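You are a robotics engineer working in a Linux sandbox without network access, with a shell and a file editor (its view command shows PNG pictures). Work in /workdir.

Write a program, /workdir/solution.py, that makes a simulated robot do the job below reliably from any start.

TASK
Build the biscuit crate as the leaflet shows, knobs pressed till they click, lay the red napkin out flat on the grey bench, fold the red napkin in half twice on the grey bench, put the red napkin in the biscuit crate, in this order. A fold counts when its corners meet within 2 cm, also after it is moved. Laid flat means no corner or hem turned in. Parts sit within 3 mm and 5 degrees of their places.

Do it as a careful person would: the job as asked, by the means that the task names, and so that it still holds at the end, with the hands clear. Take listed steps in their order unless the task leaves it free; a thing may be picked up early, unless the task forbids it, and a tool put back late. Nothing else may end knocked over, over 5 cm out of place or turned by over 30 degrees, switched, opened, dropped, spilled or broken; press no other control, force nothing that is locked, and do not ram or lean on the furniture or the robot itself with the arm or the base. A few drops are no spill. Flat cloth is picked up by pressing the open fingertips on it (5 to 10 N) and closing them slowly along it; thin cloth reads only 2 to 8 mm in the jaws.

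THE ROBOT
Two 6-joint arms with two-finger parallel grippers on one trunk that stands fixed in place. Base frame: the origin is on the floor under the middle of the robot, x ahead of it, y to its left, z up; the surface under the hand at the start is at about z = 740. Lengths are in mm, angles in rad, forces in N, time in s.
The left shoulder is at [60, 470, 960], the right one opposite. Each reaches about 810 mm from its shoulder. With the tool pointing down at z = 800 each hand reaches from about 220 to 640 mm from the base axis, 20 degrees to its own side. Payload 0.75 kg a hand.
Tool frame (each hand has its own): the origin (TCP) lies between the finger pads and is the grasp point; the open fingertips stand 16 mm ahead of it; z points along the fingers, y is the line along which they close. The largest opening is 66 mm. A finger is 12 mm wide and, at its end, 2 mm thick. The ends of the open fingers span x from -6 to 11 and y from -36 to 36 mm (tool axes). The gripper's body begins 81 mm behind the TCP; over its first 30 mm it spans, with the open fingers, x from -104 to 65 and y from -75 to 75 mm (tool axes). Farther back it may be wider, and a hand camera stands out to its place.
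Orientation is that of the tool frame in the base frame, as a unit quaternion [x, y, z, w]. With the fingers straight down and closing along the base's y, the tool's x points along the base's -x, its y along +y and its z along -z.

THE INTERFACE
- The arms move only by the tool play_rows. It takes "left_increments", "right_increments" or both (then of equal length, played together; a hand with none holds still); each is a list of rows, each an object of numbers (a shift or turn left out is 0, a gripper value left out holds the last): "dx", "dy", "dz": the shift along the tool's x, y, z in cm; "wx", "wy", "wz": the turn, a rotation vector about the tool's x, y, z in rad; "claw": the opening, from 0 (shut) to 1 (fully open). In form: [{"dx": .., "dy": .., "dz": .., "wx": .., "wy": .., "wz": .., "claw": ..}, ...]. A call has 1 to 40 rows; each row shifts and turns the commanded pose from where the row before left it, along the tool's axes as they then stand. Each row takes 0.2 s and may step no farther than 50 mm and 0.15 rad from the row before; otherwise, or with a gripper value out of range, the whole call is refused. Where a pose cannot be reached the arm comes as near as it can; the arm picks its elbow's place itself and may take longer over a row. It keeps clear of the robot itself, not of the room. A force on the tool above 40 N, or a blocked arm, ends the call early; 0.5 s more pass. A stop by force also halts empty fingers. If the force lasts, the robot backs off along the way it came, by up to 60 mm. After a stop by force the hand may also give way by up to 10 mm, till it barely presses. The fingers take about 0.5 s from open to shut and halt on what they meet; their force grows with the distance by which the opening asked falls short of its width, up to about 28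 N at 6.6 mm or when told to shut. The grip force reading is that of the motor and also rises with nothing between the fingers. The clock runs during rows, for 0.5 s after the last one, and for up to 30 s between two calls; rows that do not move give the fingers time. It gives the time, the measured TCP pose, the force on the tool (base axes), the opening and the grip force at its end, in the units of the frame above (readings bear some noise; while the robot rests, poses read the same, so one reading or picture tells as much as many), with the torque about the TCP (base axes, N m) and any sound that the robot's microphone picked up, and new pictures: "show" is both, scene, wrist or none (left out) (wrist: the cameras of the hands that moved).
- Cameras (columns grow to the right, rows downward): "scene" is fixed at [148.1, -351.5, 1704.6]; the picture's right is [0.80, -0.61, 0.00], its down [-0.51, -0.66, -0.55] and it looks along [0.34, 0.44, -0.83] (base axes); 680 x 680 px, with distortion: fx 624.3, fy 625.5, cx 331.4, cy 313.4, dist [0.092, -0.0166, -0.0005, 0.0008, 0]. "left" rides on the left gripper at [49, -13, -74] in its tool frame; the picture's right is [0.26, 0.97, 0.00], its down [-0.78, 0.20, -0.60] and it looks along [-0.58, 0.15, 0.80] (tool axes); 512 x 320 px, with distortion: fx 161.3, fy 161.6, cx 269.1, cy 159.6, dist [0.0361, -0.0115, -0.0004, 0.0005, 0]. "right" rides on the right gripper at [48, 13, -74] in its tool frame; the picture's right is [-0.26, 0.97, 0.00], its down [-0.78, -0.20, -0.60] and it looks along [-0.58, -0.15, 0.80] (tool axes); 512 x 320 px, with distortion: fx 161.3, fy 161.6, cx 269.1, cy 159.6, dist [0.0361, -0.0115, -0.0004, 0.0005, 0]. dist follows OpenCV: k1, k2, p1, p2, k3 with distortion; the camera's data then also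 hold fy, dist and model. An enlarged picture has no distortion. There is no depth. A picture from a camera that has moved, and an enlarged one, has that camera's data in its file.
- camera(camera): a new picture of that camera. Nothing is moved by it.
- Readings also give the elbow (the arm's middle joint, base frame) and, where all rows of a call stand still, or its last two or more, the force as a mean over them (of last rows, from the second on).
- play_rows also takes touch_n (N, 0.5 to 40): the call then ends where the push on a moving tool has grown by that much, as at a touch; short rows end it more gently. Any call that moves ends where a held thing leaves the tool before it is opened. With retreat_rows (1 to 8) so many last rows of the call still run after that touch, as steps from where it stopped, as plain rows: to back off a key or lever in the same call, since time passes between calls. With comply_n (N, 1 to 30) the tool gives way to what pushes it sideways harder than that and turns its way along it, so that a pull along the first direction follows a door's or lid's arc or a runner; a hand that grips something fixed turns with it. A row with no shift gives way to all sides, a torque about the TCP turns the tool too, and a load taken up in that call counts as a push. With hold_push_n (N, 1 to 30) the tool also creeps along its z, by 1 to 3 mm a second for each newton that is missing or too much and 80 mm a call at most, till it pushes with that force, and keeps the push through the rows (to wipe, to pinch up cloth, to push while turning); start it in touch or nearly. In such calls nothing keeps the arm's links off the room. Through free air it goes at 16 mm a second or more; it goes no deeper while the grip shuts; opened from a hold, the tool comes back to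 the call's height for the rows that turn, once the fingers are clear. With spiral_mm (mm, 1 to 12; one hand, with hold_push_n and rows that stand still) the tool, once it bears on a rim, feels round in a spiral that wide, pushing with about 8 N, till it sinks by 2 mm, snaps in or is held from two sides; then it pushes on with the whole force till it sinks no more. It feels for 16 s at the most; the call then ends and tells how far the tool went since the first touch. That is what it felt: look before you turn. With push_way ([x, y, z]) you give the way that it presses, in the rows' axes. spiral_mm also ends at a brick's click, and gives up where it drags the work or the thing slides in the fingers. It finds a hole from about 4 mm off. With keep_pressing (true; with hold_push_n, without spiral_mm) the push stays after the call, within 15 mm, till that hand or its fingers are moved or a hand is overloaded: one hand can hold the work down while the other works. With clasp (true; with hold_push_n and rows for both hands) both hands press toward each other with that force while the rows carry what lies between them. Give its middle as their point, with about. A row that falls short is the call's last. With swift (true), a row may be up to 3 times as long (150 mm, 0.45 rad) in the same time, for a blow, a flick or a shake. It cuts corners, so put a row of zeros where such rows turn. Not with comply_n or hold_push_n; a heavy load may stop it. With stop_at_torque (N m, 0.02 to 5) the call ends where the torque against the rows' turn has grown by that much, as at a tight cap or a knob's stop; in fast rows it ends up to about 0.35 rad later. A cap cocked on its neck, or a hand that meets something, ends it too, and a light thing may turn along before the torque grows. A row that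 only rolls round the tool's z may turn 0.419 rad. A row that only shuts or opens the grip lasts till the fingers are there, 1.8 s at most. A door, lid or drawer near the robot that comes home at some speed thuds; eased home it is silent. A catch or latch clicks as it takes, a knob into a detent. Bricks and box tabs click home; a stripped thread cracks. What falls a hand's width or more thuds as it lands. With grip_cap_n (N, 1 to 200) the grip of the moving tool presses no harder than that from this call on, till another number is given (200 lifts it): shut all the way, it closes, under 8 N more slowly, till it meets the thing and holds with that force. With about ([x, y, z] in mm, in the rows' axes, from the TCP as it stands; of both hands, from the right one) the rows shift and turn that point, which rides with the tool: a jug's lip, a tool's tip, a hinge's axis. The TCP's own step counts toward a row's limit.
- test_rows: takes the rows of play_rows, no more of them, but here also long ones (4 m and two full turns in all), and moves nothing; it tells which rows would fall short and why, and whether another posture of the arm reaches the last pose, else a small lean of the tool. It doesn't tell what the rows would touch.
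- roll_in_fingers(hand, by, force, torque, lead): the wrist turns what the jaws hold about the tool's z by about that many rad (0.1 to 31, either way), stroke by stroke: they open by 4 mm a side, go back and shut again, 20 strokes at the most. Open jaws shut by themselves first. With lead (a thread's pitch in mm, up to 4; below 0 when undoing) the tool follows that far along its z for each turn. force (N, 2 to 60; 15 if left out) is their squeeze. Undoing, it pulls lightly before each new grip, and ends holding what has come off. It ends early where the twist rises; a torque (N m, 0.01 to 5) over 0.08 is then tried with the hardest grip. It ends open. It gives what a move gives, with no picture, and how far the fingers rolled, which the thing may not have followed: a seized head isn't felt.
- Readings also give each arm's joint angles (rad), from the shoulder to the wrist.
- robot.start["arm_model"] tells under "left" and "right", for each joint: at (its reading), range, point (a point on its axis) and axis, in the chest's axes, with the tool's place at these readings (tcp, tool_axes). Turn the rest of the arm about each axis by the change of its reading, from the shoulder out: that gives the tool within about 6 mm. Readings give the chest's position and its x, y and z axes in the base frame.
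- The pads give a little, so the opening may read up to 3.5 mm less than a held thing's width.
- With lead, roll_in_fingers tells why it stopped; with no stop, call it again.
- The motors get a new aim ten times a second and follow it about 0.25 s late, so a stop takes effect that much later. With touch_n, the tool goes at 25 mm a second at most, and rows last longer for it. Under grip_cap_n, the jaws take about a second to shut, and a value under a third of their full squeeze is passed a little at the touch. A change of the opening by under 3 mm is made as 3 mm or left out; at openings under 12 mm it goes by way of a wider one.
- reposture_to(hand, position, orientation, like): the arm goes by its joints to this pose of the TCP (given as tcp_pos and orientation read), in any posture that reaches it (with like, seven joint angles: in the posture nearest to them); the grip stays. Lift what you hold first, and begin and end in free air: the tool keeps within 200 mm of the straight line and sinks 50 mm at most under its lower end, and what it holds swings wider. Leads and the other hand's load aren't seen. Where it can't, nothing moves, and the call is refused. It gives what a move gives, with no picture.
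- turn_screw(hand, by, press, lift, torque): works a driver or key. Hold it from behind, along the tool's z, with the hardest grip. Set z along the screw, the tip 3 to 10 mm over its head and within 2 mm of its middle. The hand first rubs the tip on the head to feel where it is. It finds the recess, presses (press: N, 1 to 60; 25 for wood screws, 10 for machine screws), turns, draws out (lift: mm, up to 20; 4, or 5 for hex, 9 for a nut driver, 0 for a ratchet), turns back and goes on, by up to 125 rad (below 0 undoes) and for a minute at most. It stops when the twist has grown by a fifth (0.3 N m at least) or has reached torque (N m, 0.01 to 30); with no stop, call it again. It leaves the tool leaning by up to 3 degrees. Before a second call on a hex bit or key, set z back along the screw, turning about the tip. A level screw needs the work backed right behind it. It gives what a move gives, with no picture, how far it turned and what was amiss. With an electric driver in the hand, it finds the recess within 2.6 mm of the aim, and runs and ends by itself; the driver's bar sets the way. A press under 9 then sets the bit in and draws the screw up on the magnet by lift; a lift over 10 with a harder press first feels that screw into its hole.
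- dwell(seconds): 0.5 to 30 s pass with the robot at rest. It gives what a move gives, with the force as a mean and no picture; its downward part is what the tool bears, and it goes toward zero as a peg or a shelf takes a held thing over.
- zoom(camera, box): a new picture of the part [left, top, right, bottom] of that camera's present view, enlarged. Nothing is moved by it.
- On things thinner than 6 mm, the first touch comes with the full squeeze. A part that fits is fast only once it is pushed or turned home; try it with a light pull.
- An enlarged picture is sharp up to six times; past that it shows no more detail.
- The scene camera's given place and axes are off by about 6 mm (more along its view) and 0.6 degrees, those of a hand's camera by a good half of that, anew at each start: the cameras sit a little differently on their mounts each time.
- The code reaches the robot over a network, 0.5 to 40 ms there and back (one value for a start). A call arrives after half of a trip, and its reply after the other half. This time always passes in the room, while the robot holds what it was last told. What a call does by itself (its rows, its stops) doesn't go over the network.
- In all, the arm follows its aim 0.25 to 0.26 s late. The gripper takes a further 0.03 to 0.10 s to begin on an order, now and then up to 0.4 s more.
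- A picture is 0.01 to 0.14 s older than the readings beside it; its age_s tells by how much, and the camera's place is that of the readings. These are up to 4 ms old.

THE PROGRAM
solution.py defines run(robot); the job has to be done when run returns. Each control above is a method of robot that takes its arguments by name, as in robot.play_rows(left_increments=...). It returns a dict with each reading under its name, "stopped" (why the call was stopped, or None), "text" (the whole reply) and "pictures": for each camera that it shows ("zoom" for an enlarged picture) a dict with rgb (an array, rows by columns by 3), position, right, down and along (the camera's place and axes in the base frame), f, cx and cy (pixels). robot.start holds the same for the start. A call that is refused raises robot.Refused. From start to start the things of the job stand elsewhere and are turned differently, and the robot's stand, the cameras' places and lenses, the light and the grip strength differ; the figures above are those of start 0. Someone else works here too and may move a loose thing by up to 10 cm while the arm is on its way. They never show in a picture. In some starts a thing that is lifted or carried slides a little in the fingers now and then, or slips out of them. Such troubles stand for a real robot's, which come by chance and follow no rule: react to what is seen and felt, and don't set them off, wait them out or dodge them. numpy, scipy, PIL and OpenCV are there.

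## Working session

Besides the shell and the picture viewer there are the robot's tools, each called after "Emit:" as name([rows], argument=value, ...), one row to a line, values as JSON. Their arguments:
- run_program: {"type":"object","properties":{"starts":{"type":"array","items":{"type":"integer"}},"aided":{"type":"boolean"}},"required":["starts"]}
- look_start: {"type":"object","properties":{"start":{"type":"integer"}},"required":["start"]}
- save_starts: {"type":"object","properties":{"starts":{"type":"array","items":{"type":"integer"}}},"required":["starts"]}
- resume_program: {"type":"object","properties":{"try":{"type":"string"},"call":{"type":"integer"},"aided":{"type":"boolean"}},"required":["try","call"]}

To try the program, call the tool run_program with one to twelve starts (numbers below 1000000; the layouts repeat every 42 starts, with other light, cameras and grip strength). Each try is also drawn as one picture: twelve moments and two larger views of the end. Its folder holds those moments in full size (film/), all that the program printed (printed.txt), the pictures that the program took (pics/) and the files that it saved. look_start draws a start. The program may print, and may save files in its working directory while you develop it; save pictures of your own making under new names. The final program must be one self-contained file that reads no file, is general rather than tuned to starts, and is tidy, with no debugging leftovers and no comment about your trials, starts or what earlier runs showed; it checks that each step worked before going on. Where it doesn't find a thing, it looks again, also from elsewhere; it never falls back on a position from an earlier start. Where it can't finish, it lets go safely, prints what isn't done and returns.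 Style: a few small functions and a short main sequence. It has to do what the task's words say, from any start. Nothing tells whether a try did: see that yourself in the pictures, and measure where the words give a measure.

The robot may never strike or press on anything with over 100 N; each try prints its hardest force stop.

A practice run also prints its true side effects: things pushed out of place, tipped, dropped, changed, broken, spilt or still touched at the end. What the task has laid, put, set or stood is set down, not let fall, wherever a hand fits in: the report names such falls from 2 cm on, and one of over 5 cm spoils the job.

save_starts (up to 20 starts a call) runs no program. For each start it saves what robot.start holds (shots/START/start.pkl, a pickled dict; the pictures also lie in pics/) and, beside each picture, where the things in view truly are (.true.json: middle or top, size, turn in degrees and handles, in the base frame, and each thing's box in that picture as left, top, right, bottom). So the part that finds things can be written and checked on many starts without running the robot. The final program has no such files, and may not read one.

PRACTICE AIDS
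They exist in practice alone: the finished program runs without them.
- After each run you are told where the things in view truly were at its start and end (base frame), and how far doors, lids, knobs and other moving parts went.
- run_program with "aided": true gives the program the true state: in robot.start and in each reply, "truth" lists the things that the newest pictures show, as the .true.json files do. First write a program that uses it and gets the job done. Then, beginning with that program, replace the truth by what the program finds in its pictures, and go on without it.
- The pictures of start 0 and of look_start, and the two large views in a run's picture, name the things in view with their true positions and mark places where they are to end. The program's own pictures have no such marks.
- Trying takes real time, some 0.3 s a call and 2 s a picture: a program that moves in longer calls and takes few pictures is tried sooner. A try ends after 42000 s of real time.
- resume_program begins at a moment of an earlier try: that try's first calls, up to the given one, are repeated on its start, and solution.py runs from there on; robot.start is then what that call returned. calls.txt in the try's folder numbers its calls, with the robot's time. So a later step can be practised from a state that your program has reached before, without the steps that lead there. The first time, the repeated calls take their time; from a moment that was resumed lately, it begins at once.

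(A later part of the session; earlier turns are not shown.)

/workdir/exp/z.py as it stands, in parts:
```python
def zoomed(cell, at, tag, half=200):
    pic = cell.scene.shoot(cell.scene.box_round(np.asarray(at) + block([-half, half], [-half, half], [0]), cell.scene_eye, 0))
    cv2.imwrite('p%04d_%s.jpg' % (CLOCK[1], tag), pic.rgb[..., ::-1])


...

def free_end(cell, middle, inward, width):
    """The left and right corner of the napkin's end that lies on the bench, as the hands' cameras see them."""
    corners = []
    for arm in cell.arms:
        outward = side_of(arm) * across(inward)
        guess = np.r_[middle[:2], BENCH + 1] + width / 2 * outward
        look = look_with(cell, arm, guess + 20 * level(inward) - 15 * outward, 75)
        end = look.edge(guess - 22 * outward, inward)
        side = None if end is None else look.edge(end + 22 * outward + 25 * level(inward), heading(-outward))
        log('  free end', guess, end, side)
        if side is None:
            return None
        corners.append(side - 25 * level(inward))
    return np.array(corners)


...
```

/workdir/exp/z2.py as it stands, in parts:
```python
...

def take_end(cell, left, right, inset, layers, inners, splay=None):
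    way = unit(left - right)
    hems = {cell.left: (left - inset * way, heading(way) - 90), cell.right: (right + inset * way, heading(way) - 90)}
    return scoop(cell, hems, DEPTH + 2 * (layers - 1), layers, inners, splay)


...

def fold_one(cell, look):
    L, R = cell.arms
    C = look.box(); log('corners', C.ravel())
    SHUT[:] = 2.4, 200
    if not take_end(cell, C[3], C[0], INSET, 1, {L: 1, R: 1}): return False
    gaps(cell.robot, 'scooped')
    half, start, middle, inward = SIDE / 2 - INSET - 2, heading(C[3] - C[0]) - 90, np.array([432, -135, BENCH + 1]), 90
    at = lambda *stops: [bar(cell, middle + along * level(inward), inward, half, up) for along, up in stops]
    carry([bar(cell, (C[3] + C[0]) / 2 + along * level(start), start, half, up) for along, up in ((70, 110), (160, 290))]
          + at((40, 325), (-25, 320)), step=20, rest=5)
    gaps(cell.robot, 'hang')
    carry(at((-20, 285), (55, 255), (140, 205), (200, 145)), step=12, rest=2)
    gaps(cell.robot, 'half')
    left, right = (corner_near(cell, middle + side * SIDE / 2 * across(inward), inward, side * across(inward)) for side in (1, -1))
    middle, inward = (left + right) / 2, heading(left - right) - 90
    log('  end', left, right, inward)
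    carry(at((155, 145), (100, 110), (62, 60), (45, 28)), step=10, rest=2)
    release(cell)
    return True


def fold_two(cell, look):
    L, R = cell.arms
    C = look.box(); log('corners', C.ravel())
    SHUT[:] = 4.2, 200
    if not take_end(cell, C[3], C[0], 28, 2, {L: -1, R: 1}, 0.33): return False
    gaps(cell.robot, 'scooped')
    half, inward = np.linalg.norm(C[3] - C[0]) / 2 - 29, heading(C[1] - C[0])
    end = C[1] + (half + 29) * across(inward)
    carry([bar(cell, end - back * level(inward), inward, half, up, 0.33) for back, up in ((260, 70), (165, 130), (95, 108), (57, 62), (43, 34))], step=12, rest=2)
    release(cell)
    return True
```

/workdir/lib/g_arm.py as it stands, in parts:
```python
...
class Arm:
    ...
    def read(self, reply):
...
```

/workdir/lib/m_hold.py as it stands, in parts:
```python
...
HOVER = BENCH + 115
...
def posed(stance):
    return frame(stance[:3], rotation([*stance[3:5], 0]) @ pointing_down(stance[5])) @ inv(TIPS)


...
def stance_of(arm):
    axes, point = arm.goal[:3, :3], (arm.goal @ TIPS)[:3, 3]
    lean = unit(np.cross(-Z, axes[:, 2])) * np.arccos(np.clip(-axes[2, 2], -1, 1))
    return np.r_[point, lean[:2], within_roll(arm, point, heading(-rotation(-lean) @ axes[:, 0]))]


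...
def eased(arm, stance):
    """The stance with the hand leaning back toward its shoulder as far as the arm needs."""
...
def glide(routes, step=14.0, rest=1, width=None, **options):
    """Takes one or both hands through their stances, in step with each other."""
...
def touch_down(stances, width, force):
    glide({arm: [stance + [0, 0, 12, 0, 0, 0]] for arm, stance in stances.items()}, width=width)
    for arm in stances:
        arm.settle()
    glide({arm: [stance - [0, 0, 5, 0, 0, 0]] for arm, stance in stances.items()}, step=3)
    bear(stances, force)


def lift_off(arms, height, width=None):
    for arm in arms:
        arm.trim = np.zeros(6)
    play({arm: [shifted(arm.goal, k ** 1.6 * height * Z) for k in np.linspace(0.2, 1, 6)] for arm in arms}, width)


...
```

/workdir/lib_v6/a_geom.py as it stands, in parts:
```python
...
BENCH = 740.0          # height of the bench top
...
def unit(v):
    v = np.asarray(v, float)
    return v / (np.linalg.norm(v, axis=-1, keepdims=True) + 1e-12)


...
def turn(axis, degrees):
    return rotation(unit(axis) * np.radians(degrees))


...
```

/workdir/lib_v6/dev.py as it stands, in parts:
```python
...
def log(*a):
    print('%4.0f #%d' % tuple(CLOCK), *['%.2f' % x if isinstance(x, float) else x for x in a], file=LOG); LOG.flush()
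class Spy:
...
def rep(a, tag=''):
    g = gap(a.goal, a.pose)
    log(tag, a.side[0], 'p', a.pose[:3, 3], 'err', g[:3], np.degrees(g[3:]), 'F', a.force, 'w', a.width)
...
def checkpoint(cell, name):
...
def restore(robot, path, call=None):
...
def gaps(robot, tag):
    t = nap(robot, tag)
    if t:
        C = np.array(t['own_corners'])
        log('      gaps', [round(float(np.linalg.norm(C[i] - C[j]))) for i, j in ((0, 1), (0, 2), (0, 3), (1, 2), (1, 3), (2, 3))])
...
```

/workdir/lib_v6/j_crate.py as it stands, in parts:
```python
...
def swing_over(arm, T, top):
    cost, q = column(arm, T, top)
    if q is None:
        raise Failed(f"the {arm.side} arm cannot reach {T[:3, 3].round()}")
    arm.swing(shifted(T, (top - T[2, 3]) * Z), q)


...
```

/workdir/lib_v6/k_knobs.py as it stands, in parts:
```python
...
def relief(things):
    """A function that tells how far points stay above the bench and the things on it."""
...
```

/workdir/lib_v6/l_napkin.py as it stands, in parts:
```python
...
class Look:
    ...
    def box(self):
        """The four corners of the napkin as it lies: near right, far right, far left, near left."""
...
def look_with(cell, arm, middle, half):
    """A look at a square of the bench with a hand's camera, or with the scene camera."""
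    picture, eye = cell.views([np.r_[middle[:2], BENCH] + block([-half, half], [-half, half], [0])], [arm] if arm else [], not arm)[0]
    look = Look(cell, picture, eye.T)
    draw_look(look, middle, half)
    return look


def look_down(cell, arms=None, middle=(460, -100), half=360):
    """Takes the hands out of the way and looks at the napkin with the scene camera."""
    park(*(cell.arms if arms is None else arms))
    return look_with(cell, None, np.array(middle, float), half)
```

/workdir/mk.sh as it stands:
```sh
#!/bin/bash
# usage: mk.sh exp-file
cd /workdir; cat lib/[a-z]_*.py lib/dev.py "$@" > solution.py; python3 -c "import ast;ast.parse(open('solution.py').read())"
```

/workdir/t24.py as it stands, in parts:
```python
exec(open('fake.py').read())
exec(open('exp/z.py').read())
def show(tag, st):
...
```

```bash
cd /workdir && cat lib/i_find.py lib/j_crate.py lib/k_knobs.py
```

```text
# ---------------------------------------------------------------- finding the parts

KIT = ((GREEN, -90, 8), (CREAM, -55, 8), (RED, -20, 8), (GREEN, 15, 8), (RAIL, 53, 20), (RAIL, 96, 20))   # as they stand on their board


def survey(cell):
    """Finds the base and the board of parts, and with them the scene camera's true place."""
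    picture = cell.scene.shoot()
    base = Guess(frame([450, 100, BENCH]), BASE)
    parts = [Guess(frame([475, 400 + y, BENCH + z]), shape) for shape, y, z in KIT]
    rack = Guess(parts[1].T @ frame(17.5 * Y), RACK)
    scores = search(picture, picture.eye, [base], 250, range(-45, 45, 3)), search(picture, picture.eye, parts + [rack], 220, range(-30, 31, 3))
    cell.things = [base, *parts, rack]
    views = cell.views([base.corners, np.vstack([p.corners for p in parts])], trust=25)
    for reaches in (NEAR, CLOSE):
        base.expect(base.T, (8, 8, 0), (0, 0, 3))
        for part in parts:
            part.expect(part.T, (8, 8, 0), (0.2, 0, 2))
        cell.fit(views, [base, *parts], reaches)
    rack.T = parts[1].T @ frame(17.5 * Y)
    cell.scene_eye = views[0][1].T
    draw('survey', views, cell.things[:-1], cell.things)
    log('survey', *scores, [round(t.share, 2) for t in cell.things], deg(gap(views[0][1].prior, views[0][1].T)))
    cell.base, cell.rack = base, rack
    cell.left.wall = max(cell.left.wall, parts[-1].T[1, 3] + 100)
    return parts


# ---------------------------------------------------------------- sides and rails

CRATE_AT = frame([398, 72, BENCH], turn(Z, -3))      # where the left arm reaches all of the crate
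CARRY = BENCH + 165                                  # with the tool this high, what it carries clears the crate


def strain(q):
    """How awkward a posture is: near a joint's end, with the elbow stretched, or with the wrist straight."""
    room = np.minimum(q - LIMITS[:, 0], LIMITS[:, 1] - q)
    return 10 * np.maximum(0.25 - room, 0).sum() + 3 * max(1.0 - q[2], 0) + 6 * max(0.5 - abs(q[4]), 0) + 0.5 * (q[4] < 0) + 0.1 * abs(q[5])


def column(arm, T, top):
    """The strain of going straight down to T from the height top, and the posture up there."""
    start = arm.posture(T)
    postures = None if start is None else arm.postures(line(T, shifted(T, (top - T[2, 3]) * Z), step=45), start)
    return (np.inf, None) if postures is None else (max(map(strain, [start] + postures)), postures[-1])


def swing_over(arm, T, top):
    cost, q = column(arm, T, top)
    if q is None:
        raise Failed(f"the {arm.side} arm cannot reach {T[:3, 3].round()}")
    arm.swing(shifted(T, (top - T[2, 3]) * Z), q)


def grip_height(part):
    return 35.0 if part.shape is RAIL else part.shape.corners[:, 2].max() - 9


def wall_holds(part):
    """The ways to hold a side or a rail in its middle, leaning along it, each with a cost."""
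    return [((lean / 18) ** 2, frame(grip_height(part) * Z, turn(Y, lean) @ pointing_down(flip)) @ frame(-3 * X))
            for flip in (0, 180) for lean in range(-40, 41, 5)]


def cheapest(arm, ways):
    """Of ways (cost, tool pose at the start, at the end, ...), the one that is easiest for the arm."""
    def effort(way):
        (a, first), (b, last) = (column(arm, T, max(CARRY, T[2, 3] + 50)) for T in way[1:3])
        return way[0] + a + b + (0.3 * np.abs(first - last).max() if np.isfinite(a + b) else 0)
    cost, best = min(((effort(way), way) for way in ways), key=lambda pair: pair[0])
    log('plan', cost, best[0])
    if not np.isfinite(cost):
        raise Failed(f"a part of the crate is out of the {arm.side} arm's reach")
    return best


def watch_from(cell, bearing):
    """Turns a hand's camera on the crate: the left one from the left, else the right one."""
    cell.watcher = cell.left if bearing > 0 else cell.right
    poses = [aimed(cell.watcher, cell.base.T[:3, 3] + 40 * Z, distance, bearing, elevation) for distance, elevation in ((400, 36), (450, 55), (560, 40))]
    cell.watcher.swing(next((T for T in poses if cell.watcher.posture(T) is not None), poses[0]))


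def find_crate(cell):
    """Checks that the crate is where it was, and looks for it if it is not."""
    base, arm = cell.base, cell.watcher
    for attempt in range(4):
        before = base.expect(base.T, (8, 8, 0), (0, 0, 3)).T
        cell.fit(cell.views([base.corners], cell.arms if attempt > 1 else [arm], scene=attempt > 0), [base], (12,) + NEAR)
        log('crate', attempt, base.share, deg(gap(before, base.T))[[0, 1, 5]])
        if base.share > 0.3:
            return cell.place_crate(base.T)
        cell.place_crate(before)
        picture, eye = (arm.camera.shoot(), arm.eye(arm.joints)) if attempt == 1 else (cell.scene.shoot(), cell.scene_eye)
        search(picture, eye, [base, *cell.built], 140, range(-45, 45, 3))
    raise Failed("the crate is not to be seen")


def crate_holds(cell):
    """Where the crate, as far as it is built, can be held to draw it along."""
    if not cell.built:
        return [(0, frame([-PITCH, y, 45], pointing_down(yaw))) for y in (-PITCH, PITCH) for yaw in (0, 90, -90)]
    tops = {tuple(place[:2, 3]): (part, place) for part, place in cell.built.items() if part.shape is not KNOB}
    return [(cost, place @ hold) for part, place in tops.values() for cost, hold in wall_holds(part)]


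def move_crate(cell, arm, goal):
    """Draws the crate over the bench, going past the goal by as much as it lags."""
    base = cell.base
    arrived = lambda: np.all(np.abs(gap(base.T, goal)[[0, 1, 5]]) < [9, 9, 0.1])
    for _ in range(4):
        log('move', deg(gap(base.T, goal))[[0, 1, 5]])
        if arrived():
            return
        hold = cheapest(arm, [(cost, base.T @ hold, goal @ hold, hold) for cost, hold in crate_holds(cell)])[3]
        swing_over(arm, base.T @ hold, CARRY + 15)
        arm.move(shifted(base.T @ hold, 60 * Z), width=46, rest=1)
        before = base.T
        find_crate(cell)
        if np.linalg.norm(gap(before, base.T)[:3]) < 8:
            arm.move(base.T @ hold, step=8, rest=1)
            arm.grip(0, 4)
            rep(arm, 'post')
            for _ in range(4 if arm.width > 3 else 0):
                start = arm.goal @ inv(hold)
                arm.play([T @ hold for T in line(start, nudged(start, gap(base.T, goal) * [1, 1, 0, 0, 0, 1]), step=5)])
                cell.place_crate(frame((arm.pose @ inv(hold))[:3, 3] * [1, 1, 0] + BENCH * Z, goal[:3, :3]))
                find_crate(cell)
                log('  dragged', deg(gap(base.T, goal))[[0, 1, 5]], arm.force)
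                if arrived():
                    break
            arm.relax()
            arm.grip(46)
        arm.rise(CARRY + 15)
        find_crate(cell)
    raise Failed("the crate does not come to where it is needed")


def take_part(cell, part, hold, opening):
    """Lifts a side or a rail off the board. Gives the tool's pose on it."""
    arm = cell.left
    swing_over(arm, part.T @ hold, CARRY)
    arm.move(shifted(part.T @ hold, 55 * Z), width=opening, rest=1)
    arm.settle()
    part.expect(part.T, (3, 3, 0), (0.2, 0, 1))
    views = cell.views([part.corners], [arm], scene=False)
    cell.fit(views, [part])
    draw('take', views, [part], cell.things)
    log('take', part.share, deg(gap(part.prior, part.T)))
    arm.move(shifted(part.T @ hold, 35 * Z), part.T @ hold, step=8, rest=1)
    arm.grip(0, 4)
    rep(arm, 'shut')
    hold = inv(part.T) @ arm.pose
    hold[1, 3] = 0
    arm.move(shifted(arm.goal, 25 * Z), step=6)
    arm.rise(CARRY + 25)
    rep(arm, 'lifted')
    return hold


def watch_part(cell, part, hold):
    """Looks at the part in the left hand and at the crate. Gives the tool's pose on the part."""
    arm, base = cell.left, cell.base
    arm.read(cell.robot.dwell(seconds=0.5))
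    if arm.width < 2.5:
        raise Failed("a part has slipped out of the fingers")
    part.expect(arm.pose @ inv(hold), (4, 1, 4), (0.7, 3, 0.7))
    base.expect(base.T, (3, 3, 0), (0, 0, 1))
    ends = [apply(part.T, block([x - 25, x + 25], [-20, 20], [-50, 40])) for x in (-105, 105)]
    views = cell.views(ends + [np.vstack([part.corners, base.corners])], [cell.right], scene=False)
    cell.fit(views, [part, base])
    cell.place_crate(base.T)
    draw('watch', views, [part, base], cell.things)
    log('  watch', part.share, base.share, 'part', deg(gap(part.prior, part.T)), 'base', deg(gap(base.prior, base.T))[[0, 1, 5]], 'err', gap(arm.goal, arm.pose)[:3], 'F', arm.force)
    return inv(part.T) @ arm.pose


def misfit(part, seat):
    """How far each end of a side or a rail is from its place, in the place's axes."""
    ends = np.array([-PITCH * X, PITCH * X])
    return apply(inv(seat) @ part.T, ends) - ends


def wiggle(arm, radius, twist):
    T = arm.goal
    circles = [np.r_[radius * min(1, a / 540) * level(a), 0, 0, twist * np.sin(np.radians(0.6 * a))] for a in range(0, 1080, 45)]
    arm.play([nudged(T, step) for step in circles] + [T, T], lead=False)


def fit_part(cell, part, place, bearing):
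    """Takes a side or a rail from the board and lowers it into its place (given in the base's frame)."""
    arm = cell.left
    opening, entry = (28, PEG_TOP - POST_TOP) if part.shape is RAIL else (20, POST_TOP - FLOOR)
    places = (place, place @ frame(R=turn(Z, 180)))
    hold, place = cheapest(arm, [(cost, part.T @ hold, cell.base.T @ p @ hold, hold, p) for cost, hold in wall_holds(part) for p in places])[3:]
    hold = take_part(cell, part, hold, opening)
    watch_from(cell, bearing)
    over = lambda up: shifted(cell.base.T @ place @ hold, up * Z)
    highest = lambda: misfit(part, cell.base.T @ place)[:, 2].max()
    swing_over(arm, over(0), max(CARRY, over(PEG_TOP - place[2, 3] + 35)[2, 3]))
    for attempt in range(5):
        for up, step in ((PEG_TOP - place[2, 3] + 14, 8), (entry + 6, 4)):
            arm.move(over(arm.goal[2, 3] - over(0)[2, 3] - 5), over(up), step=step, rest=1)
            arm.settle()
            hold = watch_part(cell, part, hold)
            log('   misfit', up, misfit(part, cell.base.T @ place).ravel())
        arm.move(over(entry + 4), over(entry - 10), step=2, rest=2)
        hold = watch_part(cell, part, hold)
        log('   misfit in', misfit(part, cell.base.T @ place).ravel())
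        if highest() > entry - 4.5:
            wiggle(arm, 2.5, 0.01)
            hold = watch_part(cell, part, hold)
            log('   misfit wiggled', misfit(part, cell.base.T @ place).ravel())
        if highest() <= entry - 4.5:
            arm.move(over(entry - 13), over(-4), step=4, rest=2)
            hold = watch_part(cell, part, hold)
            log('   misfit down', misfit(part, cell.base.T @ place).ravel())
            if highest() < 2.5:
                break
        arm.rise(over(PEG_TOP - place[2, 3] + 35)[2, 3], step=6)
    else:
        raise Failed("a side or a rail does not go into its place")
    arm.relax(1)
    arm.grip(opening + 4)
    arm.rise(CARRY)
    cell.built[part] = place
    cell.place_crate(cell.base.T)


def build_walls(cell, parts):
    green, cream, red, other_green, rail, other_rail = parts
    for part, x, y in ((cream, 1, 0), (red, -1, 0), (green, 0, 1), (other_green, 0, -1), (rail, 0, 1), (other_rail, 0, -1)):
        log('== part', part.shape.colour, x, y)
        place = frame([x * PITCH, y * PITCH, POST_TOP if part.shape is RAIL else FLOOR], turn(Z, 90 * x))
        fit_part(cell, part, place, -70 if x < 0 else -110)


# ---------------------------------------------------------------- knobs

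PEG_OUT = PEG_TOP - POST_TOP - 8         # how far a peg stands out of its rail


def hand_points(opening):
    """Points all over the hand, in tool axes."""
    points = [block(*[np.linspace(a, b, (b - a) // 9 + 2) for a, b in box]) for box in HAND_BOXES]
    for z in np.r_[17:-10:-3, -10:-70:-8]:
        back, front, thick = (np.interp(z, [-45, -25, 0, 17], v) for v in ([-28, -20, -9, -1.5], [30, 24, 15, 9], [27, 22, 10, 2]))
        ys = opening / 2 + np.linspace(0, thick, 4)
        points.append(block(np.linspace(back, front, 6), np.r_[ys, -ys], [z]))
    return np.vstack(points)


def relief(things):
    """A function that tells how far points stay above the bench and the things on it."""
    heights = np.full((1800, 1200), BENCH, np.float32)
    for points in sorted((apply(t.T, v) for t in things for v in t.shape.vertices), key=lambda p: p[:, 2].max()):
        cv2.fillConvexPoly(heights, cv2.convexHull((points[:, :2] + [0, 900]).round().astype(np.int32)), points[:, 2].max())
    heights = cv2.dilate(heights, np.ones((3, 3)))
    return lambda p: (p[:, 2] - heights[(p[:, 1] + 900).astype(int), p[:, 0].astype(int).clip(0)]).min()


def knob_at(head, tilt, toward):
    """The pose of a knob with its head at a point, tipped by tilt toward a heading."""
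    return frame(head, turn(Z, toward) @ turn(Y, tilt)) @ frame(-BULB)


def match_knob(views, place, cell=0.7, half=48):
    """Rough poses of a knob near a place, the likeliest first: its outline is tried in all attitudes on the red in each picture."""
    span, patches = (np.arange(-half, half) + 0.5) * cell, []
    for picture, eye in views:
        sight = unit(place - eye.T[:3, 3])
        axes = np.array([unit(np.cross(sight, X)), unit(np.cross(sight, np.cross(sight, X)))])
        at = picture.project(place + span[None, :, None] * axes[0] + span[:, None, None] * axes[1], eye.T) - 0.5
        sign = 2 * picture.likeness("red") - 1 + 0.5 * picture.likeness("robot")
        patches.append((axes, cv2.remap(sign, at.astype(np.float32), None, cv2.INTER_LINEAR)))
    trials, rows = [], np.vstack([axes for axes, _ in patches] + [0.15 * Z])
    for tilt, toward in [(0, 0)] + list(itertools.product((82, 102, 125, 163), range(0, 360, 12))):
        T, score, offsets = knob_at(np.zeros(3), tilt, toward), 0, []
        for axes, sign in patches:
            outline = np.zeros((60, 60), np.float32)
            for vertices in KNOB.vertices:
                cv2.fillConvexPoly(outline, cv2.convexHull(((apply(T, vertices) @ axes.T / cell + 29.5) * 8).astype(np.int32)), 1, shift=3)
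            _, top, _, corner = cv2.minMaxLoc(cv2.matchTemplate(sign, outline, cv2.TM_CCORR))
            score, offsets = score + top, offsets + list((np.array(corner) + 30 - half) * cell)
        trials.append((score, shifted(T, place + np.linalg.lstsq(rows, offsets + [0], rcond=None)[0])))
    poses = []
    for _, T in sorted(trials, key=lambda trial: -trial[0]):
        if all(T[:3, 2] @ other[:3, 2] < 0.85 for other in poses):
            poses.append(T)
    return poses[:4]


def red_spots(cell, picture, eye):
    """The places of the small red patches on the bench that belong to nothing known."""
    known = [thing for thing in cell.built if thing.shape.colour in ("red", "cream")]
    taken = paint(known, lambda p: picture.project(p, eye), eye, tuple(picture.size)) >= 0
    mask = (picture.likeness("red") > 0.5) & ~ndimage.binary_dilation(taken, iterations=4)
    _, _, stats, middles = cv2.connectedComponentsWithStats(mask.astype(np.uint8))
    places = picture.on_level(middles[1:], eye, BENCH + 16)
    areas = stats[1:, 4] * (apply(inv(eye), places)[:, 2] / picture.f) ** 2
    return [(area, p) for p, area in zip(places, areas) if 90 < area < 1500 and 225 < p[0] < 640 and -70 < p[1] < cell.left.wall + 20]


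def spot_knobs(cell, station):
    """Places where loose knobs may lie, the likeliest first, as the left hand and the scene camera see them."""
    arm = cell.left
    offset, bearing, elevation = (([-100, 30, 0], 175, 68), ([-100, -150, 0], 130, 70), ([20, -20, 0], 150, 75))[station % 3]
    target = apply(cell.rack.T, offset)
    arm.swing(aimed(arm, target, 320, bearing, elevation))
    arm.grip(OPENING, 1)
    spots = [spot for picture, eye in cell.views([target + block([-200, 300], [-400, 300], [0])], [arm]) for spot in red_spots(cell, picture, eye.T)]
    places = []
    for _, place in sorted(spots, key=lambda spot: abs(np.log(spot[0] / 480))):
        if all(np.linalg.norm(place - other) > 20 for other in places):
            places.append(place)
    log('spots', np.array(places)[:, :2].ravel() if places else None)
    return places


def measure_knob(cell, place):
    """The knob at a place, seen from two sides; None if there is none."""
    arm, views, bearings = cell.left, [], []
    for turned, elevation in ((55, 62), (-55, 62), (0, 60), (110, 66), (-110, 66), (0, 85), (180, 70)):
        bearing = heading(arm.shoulder - place) + turned
        T = aimed(arm, place, 230, bearing, elevation, -0.4 * turned)
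        if len(views) < 2 and arm.posture(T) is not None:
            arm.swing(T)
            arm.grip(OPENING, 1)
            views += cell.views([place + block([-26, 26], [-26, 26], [0])], [arm], scene=False)
    knobs = []
    for T in match_knob(views, place):
        knobs.append(Guess(T, KNOB, 3, (10, 10, 0)))
        cell.fit([(picture, Guess(eye.T, None, 1, 0.15)) for picture, eye in views], knobs[-1:], CLOSE)
    knob = max(knobs, key=lambda k: k.share)
    draw('knob', views, [knob], cell.things)
    log('knob', place, [round(k.share, 2) for k in knobs], apply(knob.T, 14 * Z), 'tilt', np.degrees(np.arccos(knob.T[2, 2])), heading(knob.T[:, 2]))
    return knob if knob.share > 0.35 else None


def knob_hold(lean, flip, depth, spin=0):
    return frame(BULB, turn(Z, spin) @ turn(Y, lean) @ pointing_down(flip)) @ frame([-3, 0, -depth])


def knob_holds(arm, T, things, rise=0.0):
    """For each way to hold a knob, the easiest tool pose at which the hand has it at T, and its cost."""
    T = knob_at(apply(T, BULB), np.degrees(np.arccos(np.clip(T[2, 2], -1, 1))), heading(T[:, 2]))
    hand, room_over, best = hand_points(30), relief(things), {}
    for *way, spin in itertools.product(range(0, 180, 6), (0, 180), (10.5, 13), range(0, 360, 10)):
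        pose = T @ knob_hold(*way, spin)
        slant = np.degrees(np.arccos(np.clip(-pose[2, 2], -1, 1)))
        if slant < 68 and abs(pose[2, 1]) < 0.52 and (room := room_over(apply(pose, hand)) + rise) > -2.5:
            cost = (slant / 35) ** 2 + 6 * pose[2, 1] ** 2 + np.exp(1 - 0.5 * room) * 0.5 + 0.4 * (way[2] > 11)
            least = best.get(tuple(way), (np.inf,))[0]
            if cost < least and (cost := cost + column(arm, pose, CARRY)[0]) < least:
                best[tuple(way)] = cost, pose
    return best


def plan_knob(cell, takes, seats):
    """The easiest move of a knob to any of the seats: cost, tool pose to take it, tool pose on it, and its pose at the end."""
    plans = [(np.inf, None, None, None)]
    for ends in (knob_holds(cell.left, seat, cell.things + [Guess(cell.rack.T, BOARD)]) for seat in seats):
        plans += [(cost + ends[way][0], pose, knob_hold(*way), ends[way][1] @ inv(knob_hold(*way)))
                  for way, (cost, pose) in takes.items() if way in ends]
    return min(plans, key=lambda plan: plan[0])


def knob_takes(cell, knob, places):
    """The ways to take a knob from where it lies. The bench is taken to be as high as the knob's underside."""
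    things = cell.things + [Guess(cell.rack.T, BOARD)]
    rise = np.clip(-relief(things)(knob.corners[np.argsort(knob.corners[:, 2])[:1]]), -2, 4)
    others = [Guess(knob_at(p, 0, 0), KNOB) for p in places if np.linalg.norm((p - apply(knob.T, 14 * Z))[:2]) > 20]
    log('rise', rise)
    return knob_holds(cell.left, knob.T, things + others, rise)


def take_knob(cell, knob, pose):
    """Picks a knob up with the tool at this pose. False if it was not there, or did not stay in the fingers."""
    arm = cell.left
    swing_over(arm, pose, CARRY)
    arm.move(shifted(pose, 32 * Z), width=31, step=15, rest=1)
    arm.settle()
    views = cell.views([knob.corners], [arm], scene=False)
    head = apply(knob.expect(knob.T, 3, (6, 6, 0)).T, BULB)
    cell.fit(views, [knob], (5,) + CLOSE)
    draw('pick', views, [knob], cell.things)
    log('pick', knob.share, apply(knob.T, BULB) - head, deg(gap(knob.prior, knob.T))[3:], 'tool', pose[:3, 2], pose[:3, 0])
    pose = shifted(pose, apply(knob.T, BULB) - head)
    if knob.share > 0.4 and arm.move(shifted(pose, 20 * Z), pose, step=5, rest=2):
        rep(arm, 'at')
        arm.grip(0, 6)
        rep(arm, 'shut')
        arm.move(shifted(arm.goal, 20 * Z), step=6)
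    arm.rise(CARRY)
    return 15 < arm.width < 26


def watch_knob(cell, knob, seat):
    """Fits the knob to what both hands see of it over its peg."""
    rail = min((t for t in cell.built if t.shape is RAIL), key=lambda t: np.linalg.norm(t.T[:3, 3] - seat[:3, 3]))
    anchors = [Guess(cell.base.T, BASE), Guess(rail.T, RAIL, (0.3, 0.3, 0.2), 0.1)]
    views = cell.views([np.vstack([knob.corners, seat[:3, 3] + block([-14, 14], [-14, 14], [-12])])], cell.arms, scene=False, trust=2)
    fit(views, [knob.expect(knob.T, 2.5, (7, 7, 0))] + anchors, [t for t in cell.built if t is not rail], (5,) + CLOSE)
    draw('peg', views, [knob] + anchors, [t for t in cell.built if t is not rail])
    arm = cell.left
    log('  peg', knob.share, [round(a.share, 2) for a in anchors], 'moved', deg(gap(knob.prior, knob.T)), 'off', knob.T[:3, 3] - seat[:3, 3], 'axis', np.degrees(knob.T[:2, 2]), 'err', gap(arm.goal, arm.pose)[:3], 'F', arm.force)


def set_on_peg(cell, knob, hold, seat):
    """Lowers the knob in the left hand on to its peg and lets go. False if it does not go on."""
    arm = cell.left

    def look():
        knob.T = arm.pose @ inv(hold)
        watch_knob(cell, knob, seat)
        return inv(knob.T) @ arm.pose

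    over = lambda up: shifted(seat @ hold, up * Z)
    is_on = lambda: knob.T[2, 3] - seat[2, 3] < PEG_OUT - 4 and np.linalg.norm((knob.T - seat)[:2, 3]) < 2.5
    swing_over(arm, over(0), CARRY)
    for attempt in range(5):
        for up, step in ((PEG_OUT + 14, 8), (PEG_OUT + 5, 3)):
            arm.move(over(arm.goal[2, 3] - over(0)[2, 3] - 3), over(up), step=step, rest=1)
            arm.settle()
            hold = look()
            if arm.width < 12 or knob.share < 0.3:
                return False
        arm.move(over(PEG_OUT + 3), over(1), step=1.5, rest=2)
        look()
        if not is_on():
            wiggle(arm, 3, 0)
            look()
        if is_on():
            arm.relax(1)
            arm.grip(31)
            arm.rise(CARRY, step=15)
            return True
        arm.rise(over(PEG_OUT + 35)[2, 3], step=6)
    return False


def press_ways(cell, knob):
    """The ways to set the tips of the nearly shut fingers on top of a knob: cost, arm and tool pose."""
    hand, room_over = hand_points(4), relief([thing for thing in cell.things if thing is not knob])
    for lean, flip, spin in itertools.product(range(0, 41, 4), (0, 180), range(0, 360, 15)):
        R = turn(Z, spin) @ turn(Y, lean) @ pointing_down(flip)
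        pose = frame(apply(knob.T, 28 * Z), R) @ frame([np.clip(25 * R[2, 0], -4.5, 4.5) - 3.75, 0, -TIP - 1])
        if room_over(apply(pose, hand)) > 8:
            for arm in cell.arms:
                yield (lean / 10) ** 2 + column(arm, pose, CARRY)[0] + 1.5 * (arm is cell.right), arm, pose


def press_knob(cell, knob):
    """Presses a knob that sits on its peg, harder and harder. True if it clicked."""
    cost, arm, pose = min(press_ways(cell, knob), key=lambda way: way[0])
    log('press plan', cost, arm.side, pose[:3, 2], pose[:3, 1])
    clicks = arm.clicks
    if arm is cell.right:
        park(cell.left)
    swing_over(arm, pose, CARRY)
    arm.move(shifted(pose, 25 * Z), width=40, step=12, rest=1)
    arm.settle()
    seen = Guess(knob.T, KNOB, (3, 3, 0.5), 0)
    views = cell.views([knob.corners], [arm], scene=False)
    fit(views, [seen], [t for t in cell.things if t is not knob], (5,) + CLOSE)
    draw('press', views, [seen], [t for t in cell.things if t is not knob])
    log('  press look', seen.share, gap(knob.T, seen.T)[:3])
    if seen.share > 0.3:
        pose = shifted(pose, gap(knob.T, seen.T)[:3])
        arm.move(shifted(pose, 12 * Z), width=4, step=5, rest=3)
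        arm.settle()
        arm.move(shifted(pose, -2 * Z), step=3, rest=1)
        for force in (6, 10, 14, 18, 21, 24):
            ran = arm.lean_on(-force * Z)
            log('  lean', force, 'off', gap(pose, arm.pose)[:3], 'F', arm.force, 'w', arm.width)
            if not ran or arm.clicks > clicks or arm.pose[2, 3] < pose[2, 3] - 9:
                break
        arm.lean_on(0 * Z)
    arm.rise(CARRY, step=12)
    if arm is cell.right:
        watch_from(cell, -110)
    return arm.clicks > clicks


def lay_knob(cell, pose):
    """Sets the knob in the left hand down, with the tool at about this pose."""
    arm = cell.left
    swing_over(arm, pose, CARRY)
    arm.move(shifted(pose, 25 * Z), step=15)
    arm.move(shifted(pose, -3 * Z), step=4, rest=2)
    arm.play([arm.goal] * 6, np.linspace(22, 34, 6))
    arm.rise(CARRY, step=15)


def fit_knobs(cell):
    pegs = [frame([x, y, POST_TOP + 8]) for x in (-PITCH, PITCH) for y in (-PITCH, PITCH)]
    rest, tried = cell.rack.T @ knob_at([-85, 17.5, 22], 82, 180), []
    for _ in range(16):
        if not pegs:
            return
        log('== knob', len(pegs))
        places = spot_knobs(cell, len(tried))
        place = min(places, key=lambda p: sum(np.linalg.norm(p - other) < 20 for other in tried), default=None)
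        knob = None if place is None else measure_knob(cell, place)
        if knob is None:
            tried.append(np.zeros(3) if place is None else place)
            continue
        find_crate(cell)
        takes = knob_takes(cell, knob, places)
        cost, pose, hold, seat = plan_knob(cell, takes, [cell.base.T @ peg for peg in pegs])
        log('plan', cost)
        if cost > 8:
            cost, pose, hold, seat = plan_knob(cell, takes, [rest])
            log('plan rest', cost)
            if pose is not None and take_knob(cell, knob, pose):
                lay_knob(cell, seat @ hold)
            else:
                tried.append(place)
        elif take_knob(cell, knob, pose):
            log('seat', seat[:3, 3], 'tool', (seat @ hold)[:3, 2], (seat @ hold)[:3, 0])
            clicks = cell.left.clicks
            if not set_on_peg(cell, knob, hold, seat):
                cell.left.rise(CARRY)
                lay_knob(cell, pose)
                continue
            cell.built[knob] = pegs.pop(int(np.argmin([np.linalg.norm(apply(cell.base.T, peg[:3, 3]) - seat[:3, 3]) for peg in pegs])))
            cell.things.append(knob)
            cell.place_crate(cell.base.T)
            if not (cell.left.clicks > clicks or any(press_knob(cell, knob) for attempt in range(3))):
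                log('NO CLICK')
        else:
            tried.append(place)
    raise Failed("not all knobs are on")
```

View /workdir/start0/pics/000_scene.png

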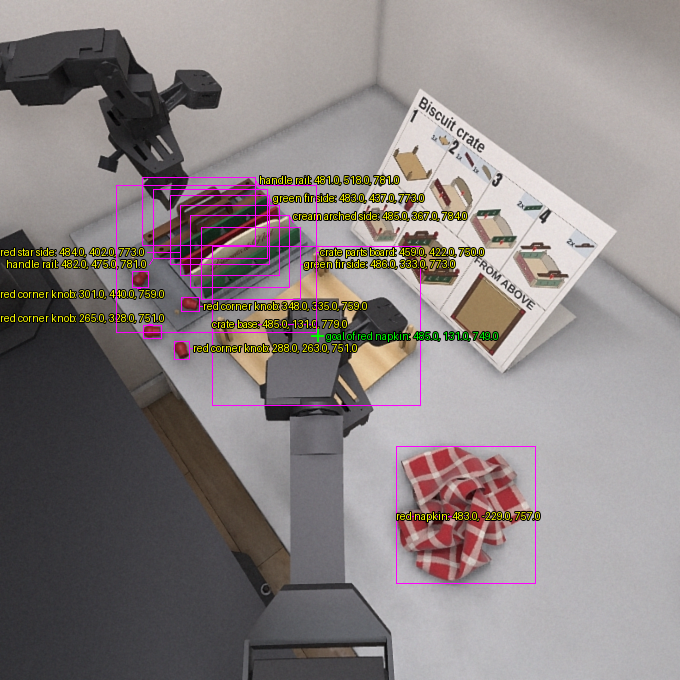

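```bash
cd /workdir && python3 - <<'E'
s=open('exp/z.py').read()
open('exp/zz.py','w').write(s[:s.index('def free_end')])
s=open('exp/z2.py').read()
open('exp/zz.py','a').write(s[s.index('def take_end'):s.index('def fold_one')]+s[s.index('def fold_two'):])
E
cat > exp/s1.py <<'E'


def draw_along(arm, spots, turns, yaw):
    stances = [eased(arm, np.r_[p[:2], BENCH + 4, 0, 0, yaw + a]) for p, a in zip(spots, turns)]
    log('draw', stances[0], stances[-1])
    swing_over(arm, posed(stances[0]), HOVER)
    touch_down({arm: stances[0]}, 0, 1.5)
    rep(arm, 'down'); z = stance_of(arm)[2] - stances[0][2]; log('z', z)
    n = len(stances) // 2
    for part in (stances[1:n], stances[n:]):
        if part: glide({arm: [s + [0, 0, z, 0, 0, 0] for s in part]}, 8); rep(arm, 'drawn'); gaps(arm.robot, 'drawn')
    lift_off([arm], HOVER - BENCH - 15)


def run(robot):
    robot = Spy(robot)
    cell = restore(robot, '/workdir/runs/039_start3/flat.pkl', 455); L, R = cell.arms
    cell.room_over = relief(cell.things)
    look = look_with(cell, None, np.array([440., 0]), 260); gaps(robot, 'strip')
    C = look.box(); log(C.ravel()); middle = C.mean(0)
    spot = C[0] + 35 * unit(C[1] - C[0]) + 30 * unit(C[3] - C[0])
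    spots, turns = [spot], [0]
    for k in range(9):
        r = spots[-1] - middle
        pull = 5 * unit(r)
        pivot = middle - 98 ** 2 / (r @ r) * r
        middle = pivot + turn(Z, -10) @ (middle - pivot) + pull
        spots.append(middle + turn(Z, -10) @ r); turns.append(turns[-1] - 10)
    log('expected middle', middle)
    draw_along(R, spots, turns, 90)
    look = look_down(cell, None, (440, 0), 260); gaps(robot, 'turned'); zoomed(cell, look.points.mean(0), 'turned')
    C = look.box(); log(C.ravel()); middle = C.mean(0)
    spot = (C[0] + C[1]) / 2 + 30 * unit(C[3] - C[0])
    draw_along(R, [spot, spot - middle[1] * Y / 2, spot - middle[1] * Y], [0, 0, 0], 45)
    look = look_down(cell, None, (440, 0), 260); gaps(robot, 'shifted'); zoomed(cell, look.points.mean(0), 'shifted')
    checkpoint(cell, 'strip')
    fold_two(cell, look)
    look = look_down(cell, None, (480, -50), 200); gaps(robot, 'fold2'); zoomed(cell, look.points.mean(0), 'fold2', 120)
    checkpoint(cell, 'fold2')
E
./mk.sh exp/zz.py exp/s1.py; cat last.sh show.py; ls runs | tail -5
```

```text
#!/bin/bash
# last.sh height [dir]
cd /workdir; d=${2:-$(ls -d runs/*|tail -1)}; cat $d/log.txt | cut -c1-220; python3 show.py $1 $(ls $d/[pv]0*.jpg | sort -t/ -k3.2)
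import sys, glob
from PIL import Image, ImageDraw
# show.py width file... : packs pictures in rows, scaled to a height
H=int(sys.argv[1]); W=1400
ims=[]
for f in sys.argv[2:]:
    i=Image.open(f).convert('RGB')
    if '_s_' in f: i=i.crop((130,130,600,600))
    k=min(H/i.height, W/i.width); i=i.resize((int(i.width*k),int(i.height*k)),Image.LANCZOS)
    ImageDraw.Draw(i).text((3,3),'/'.join(f.split('/')[-2:])[4:-4],fill=(0,0,255)); ims.append(i)
x=y=0; pos=[]
for i in ims:
    if x+i.width>W: x=0;y+=H
    pos.append((x,y)); x+=i.width
M=Image.new('RGB',(max(p[0]+i.width for p,i in zip(pos,ims)),y+H))
for p,i in zip(pos,ims): M.paste(i,p)
M.save('/workdir/tmp/m.jpg',quality=88); print(M.size)
053_start3
054_start3
055_start3
056_start3
057_start3
```

Emit:
resume_program(try="055_start3", call=455, aided=true)

```text
start 3: the program ran to its end; ended at 721 s after 54 calls; force stops 0; side effects: none; picture: runs/058_start3/film.png
truly, at the start (base frame, mm): crate base middle [493.0, 64.0, 779.0], turned -78.0 degrees; green fir side middle [475.0, 405.0, 773.0], turned 0.0 degrees; red star side middle [475.0, 370.0, 773.0], turned 0.0 degrees; cream arched side middle [475.0, 335.0, 784.0], turned 0.0 degrees; green fir side middle [475.0, 300.0, 773.0], turned 0.0 degrees; handle rail middle [475.0, 486.0, 781.0], turned 0.0 degrees; handle rail middle [475.0, 443.0, 781.0], turned 0.0 degrees; red corner knob middle [303.0, 489.0, 759.0], turned -78.0 degrees; red corner knob middle [277.0, 421.0, 752.0], turned 149.0 degrees; red corner knob middle [320.0, 347.0, 759.0], turned -102.0 degrees; red corner knob middle [268.0, 248.0, 750.0], turned -119.0 degrees; red napkin middle [428.0, -245.0, 756.0], its own corners [[388.0, -284.0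, 741.0], [329.0, -239.0, 754.0], [415.0, -145.0, 741.0], [532.0, -329.0, 741.0]], 35% lying open; grey bench top [645.0, 30.0, 740.0], turned 90.0 degrees; biscuit crate top [493.0, 64.0, 749.0], turned -78.0 degrees; crate parts board middle [450.0, 390.0, 750.0], turned -90.0 degrees
truly, at the end (base frame, mm): crate base middle [366.0, -367.0, 779.0], turned -87.0 degrees; green fir side middle [475.0, 405.0, 773.0], turned 0.0 degrees; red star side middle [475.0, 370.0, 773.0], turned 0.0 degrees; cream arched side middle [475.0, 335.0, 784.0], turned 0.0 degrees; green fir side middle [475.0, 300.0, 773.0], turned 0.0 degrees; handle rail middle [475.0, 486.0, 781.0], turned 0.0 degrees; handle rail middle [475.0, 443.0, 781.0], turned 0.0 degrees; red corner knob middle [303.0, 489.0, 759.0], turned -78.0 degrees; red corner knob middle [277.0, 421.0, 752.0], turned 149.0 degrees; red corner knob middle [320.0, 347.0, 759.0], turned -102.0 degrees; red corner knob middle [268.0, 248.0, 750.0], turned -119.0 degrees; red napkin middle [467.0, 21.0, 747.0], its own corners [[590.0, -31.0, 741.0], [311.0, 25.0, 752.0], [583.0, -10.0, 761.0], [594.0, -34.0, 752.0]], 35% lying open; grey bench top [645.0, 30.0, 740.0], turned 90.0 degrees; crate parts board middle [450.0, 390.0, 750.0], turned -90.0 degrees
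```

```bash
cd /workdir && ./last.sh 400
```

```text
 648 #458    NAP strip [[576, 177, 741], [582, -149, 751], [588, -144, 753], [580, 182, 750]] 0.51 754.00
 648 #458       gaps [326, 321, 11, 8, 331, 326]
 648 #458 [ 430.9 -159.5  741.   593.2 -154.7  741.   581.   184.5  741.   415.7  180.6  741. ]
 648 #458 expected middle [426.8  70.9 741. ]
 648 #458 draw [ 464.6 -128.5  744.     0.     0.    90. ] [285.6 111.6 744.    0.4  -0.2   0. ]
 657 #463 down r p [ 464.3 -124.5  756.1] err [-0.3  0.2 -0.2] [ 0.1 -0.1  0.2] F [0.6 0.9 9.5] w 0.00
 657 #463 z -3.65
 662 #464 drawn r p [340.6 -59.  756.4] err [ 1.2 -2.   0. ] [ 0.  -0.2 -0.1] F [ -5.8 -10.    4.5] w 0.00
 662 #465    NAP drawn [[596, 130, 741], [423, -151, 751], [431, -151, 751], [601, 132, 750]] 0.50 755.00
 662 #465       gaps [330, 326, 10, 8, 334, 330]
 667 #466 drawn r p [288.  105.1 756.9] err [ 1.1 -0.2  1.4] [ 0.2  0.1 -0.1] F [ 0.8 -0.5  7.4] w 0.00
 667 #467    NAP drawn [[594, 75, 741], [284, -34, 750], [290, -37, 749], [599, 73, 750]] 0.48 767.00
 667 #467       gaps [329, 324, 10, 7, 333, 328]
 672 #472    NAP turned [[594, 75, 741], [284, -34, 750], [290, -38, 749], [599, 73, 750]] 0.48 767.00
 672 #472       gaps [329, 324, 10, 7, 333, 328]
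 672 #473 [289.1 -43.8 741.  601.9  70.3 741.  534.5 219.9 741.  230.6 112.2 741. ]
 672 #473 draw [434.9  41.4 744.    0.4  -0.3  45. ] [434.9 -48.3 744.    0.1  -0.1  45. ]
 681 #478 down r p [433.9  40.5 758.9] err [ 0.9  2.8 -0.2] [ 0.5 -0.3  0.2] F [1.1 1.8 5.9] w 0.00
 681 #478 z -0.85
 684 #479 drawn r p [434.8 -48.4 757.6] err [-1.5 -1.3 -1.9] [-0.4  0.5  0.4] F [-11.1 -10.    4.6] w 0.00
 684 #480    NAP drawn [[596, -24, 741], [274, -85, 750], [279, -89, 749], [602, -26, 750]] 0.48 767.00
 684 #480       gaps [328, 324, 11, 6, 333, 329]
 688 #484    NAP shifted [[596, -24, 741], [274, -85, 750], [279, -90, 750], [601, -26, 750]] 0.48 767.00
 688 #484       gaps [328, 324, 10, 7, 332, 328]
 688 #485 CHECKPOINT strip
 688 #485 corners [278.3 -95.  741.  602.8 -29.5 741.  560.6 129.  741.  257.8  71.8 741. ]
 688 #485   plan left 0.98 [270.2  45.1 743.6  -0.3  -0.   97. ] -1
 688 #485   plan right 0.65 [283.8 -66.1 743.6   0.3   0.  -83. ] 1
 694 #490   edges (array([261.2,  44. , 741. ]), 6.975914788118175) (array([274.9, -67.2, 741. ]), 6.975914788118175) [259.8  43.9 741. ] [268.4 -68.  741. ]
 694 #490   plan left 0.99 [268.7  44.9 743.6  -0.3  -0.   97. ] -1
 694 #490   plan right 0.67 [277.3 -66.9 743.6   0.3   0.  -83. ] 1
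 704 #496    STOP play_rows stopped in row 6 (left hand): the held thing left the tool; the commanded pose is now the measured one
 706 #498   SCOOPED 32.00 [4.3, 4.3] [4.3, 4.2]
 706 #499    NAP scooped [[590, -31, 741], [277, -76, 752], [298, -80, 750], [594, -33, 752]] 0.45 770.00
 706 #499       gaps [316, 296, 12, 21, 320, 300]
 714 #501    NAP over [[590, -31, 741], [312, 25, 752], [555, -25, 758], [594, -33, 752]] 0.34 790.00
 714 #501       gaps [284, 39, 12, 248, 288, 40]
 714 #501   over l p [529.2 110.1 782.1] err [-2.2  3.2 -5.8] [0.8 0.3 0.3] F [-11.9   8.6   4. ] w 4.20
 714 #501   over r p [549.7 -23.6 777.8] err [-2.1 -1.5 -6.3] [-0.5  0.3  0.1] F [1.5 2.  2.8] w 4.20
 715 #503    NAP open [[590, -31, 741], [311, 25, 752], [583, -10, 761], [594, -34, 752]] 0.35 786.00
 715 #503       gaps [285, 30, 12, 274, 289, 28]
 721 #508    NAP fold2 [[590, -31, 741], [311, 25, 752], [583, -10, 761], [594, -34, 752]] 0.35 786.00
 721 #508       gaps [285, 30, 12, 274, 289, 28]
 721 #509 CHECKPOINT fold2
(1200, 1200)
```

View /workdir/tmp/m.jpg

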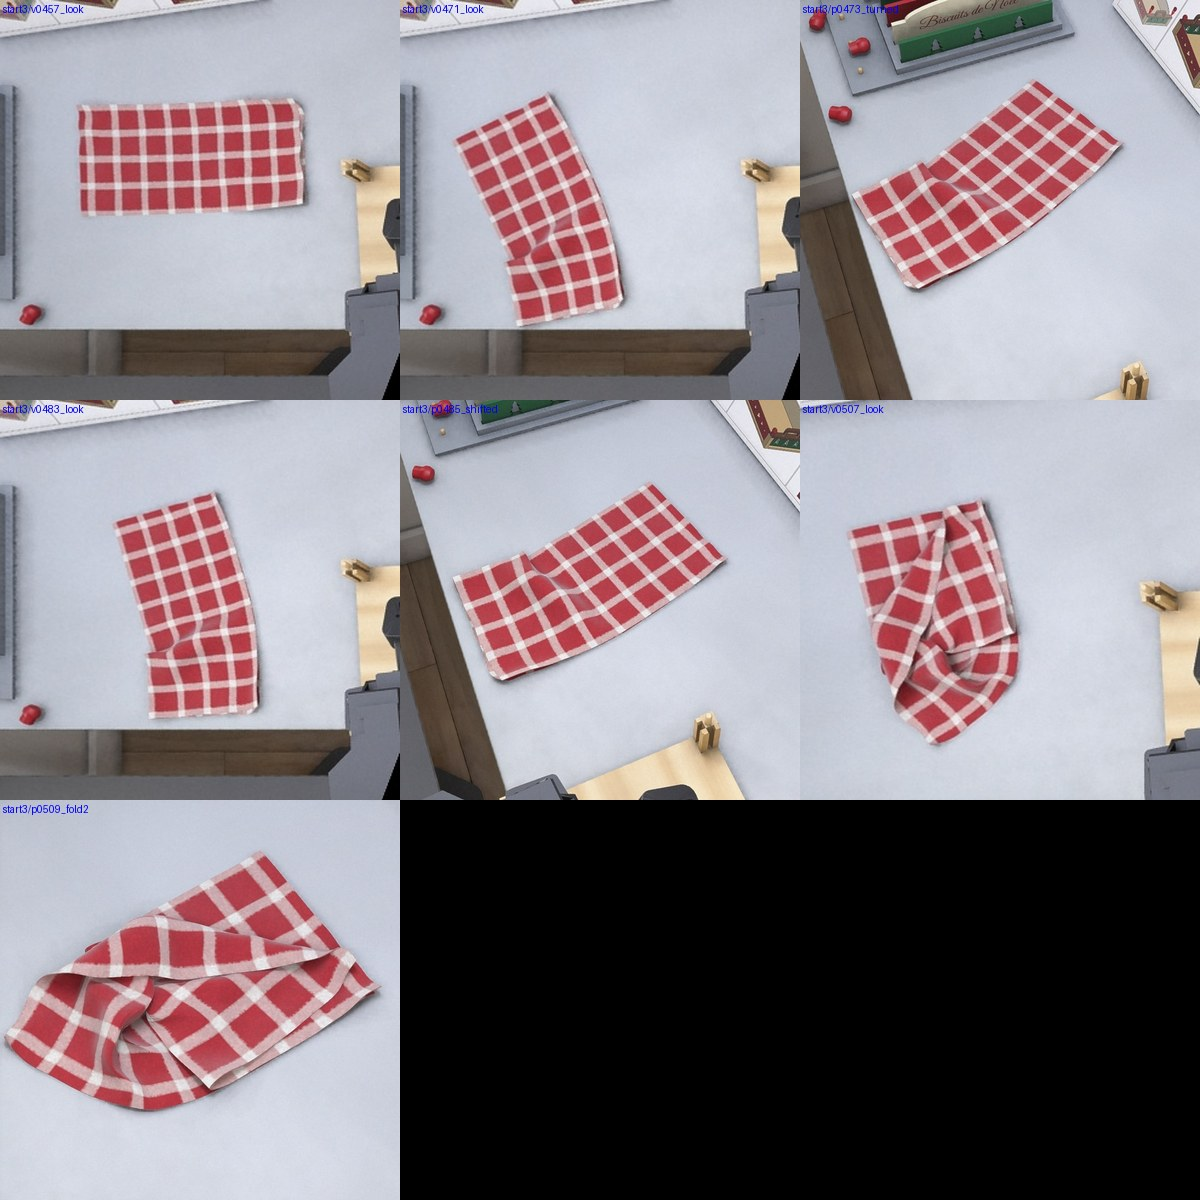

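```bash
cd /workdir && grep -h -A1 "NAP fold2\|NAP end" runs/05[0-7]*/log.txt | cut -c1-200; python3 show.py 300 runs/058_start3/h0*.jpg; sed -n 490,500p runs/058_start3/calls.txt | cut -c1-300; tail -25 runs/058_start3/calls.txt | cut -c1-200 | head -14
```

```text
 711 #503    NAP fold2 [[316, -102, 748], [289, -87, 741], [323, -102, 741], [304, -78, 750]] 0.24 786.00
 711 #503       gaps [32, 10, 27, 37, 20, 32]
--
 647 #454    NAP end [[576, 177, 741], [582, -149, 751], [588, -144, 753], [580, 182, 750]] 0.51 754.00
 647 #454       gaps [326, 321, 11, 8, 331, 326]
--
 676 #485    NAP end [[574, -135, 746], [582, -143, 750], [590, -136, 750], [554, -157, 745]] 0.26 776.00
 676 #485       gaps [12, 17, 30, 11, 32, 42]
--
 693 #490    NAP fold2 [[601, -124, 748], [612, -120, 741], [581, -132, 742], [610, -93, 763]] 0.27 768.00
 693 #490       gaps [14, 22, 36, 33, 35, 53]
(600, 300)
490 694.6 s zoom
491 696.2 s play_rows
492 697.2 s dwell
493 698.2 s dwell
494 700.1 s play_rows
495 701.7 s play_rows
496 703.6 s play_rows
497 704.5 s play_rows
498 706.2 s play_rows
499 706.3 s camera
500 713.5 s play_rows
485 688.1 s zoom
486 690.7 s reposture_to
487 693.0 s reposture_to
488 694.5 s play_rows
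489 694.5 s zoom
490 694.6 s zoom
491 696.2 s play_rows
492 697.2 s dwell
493 698.2 s dwell
494 700.1 s play_rows
495 701.7 s play_rows
496 703.6 s play_rows
497 704.5 s play_rows
498 706.2 s play_rows
```

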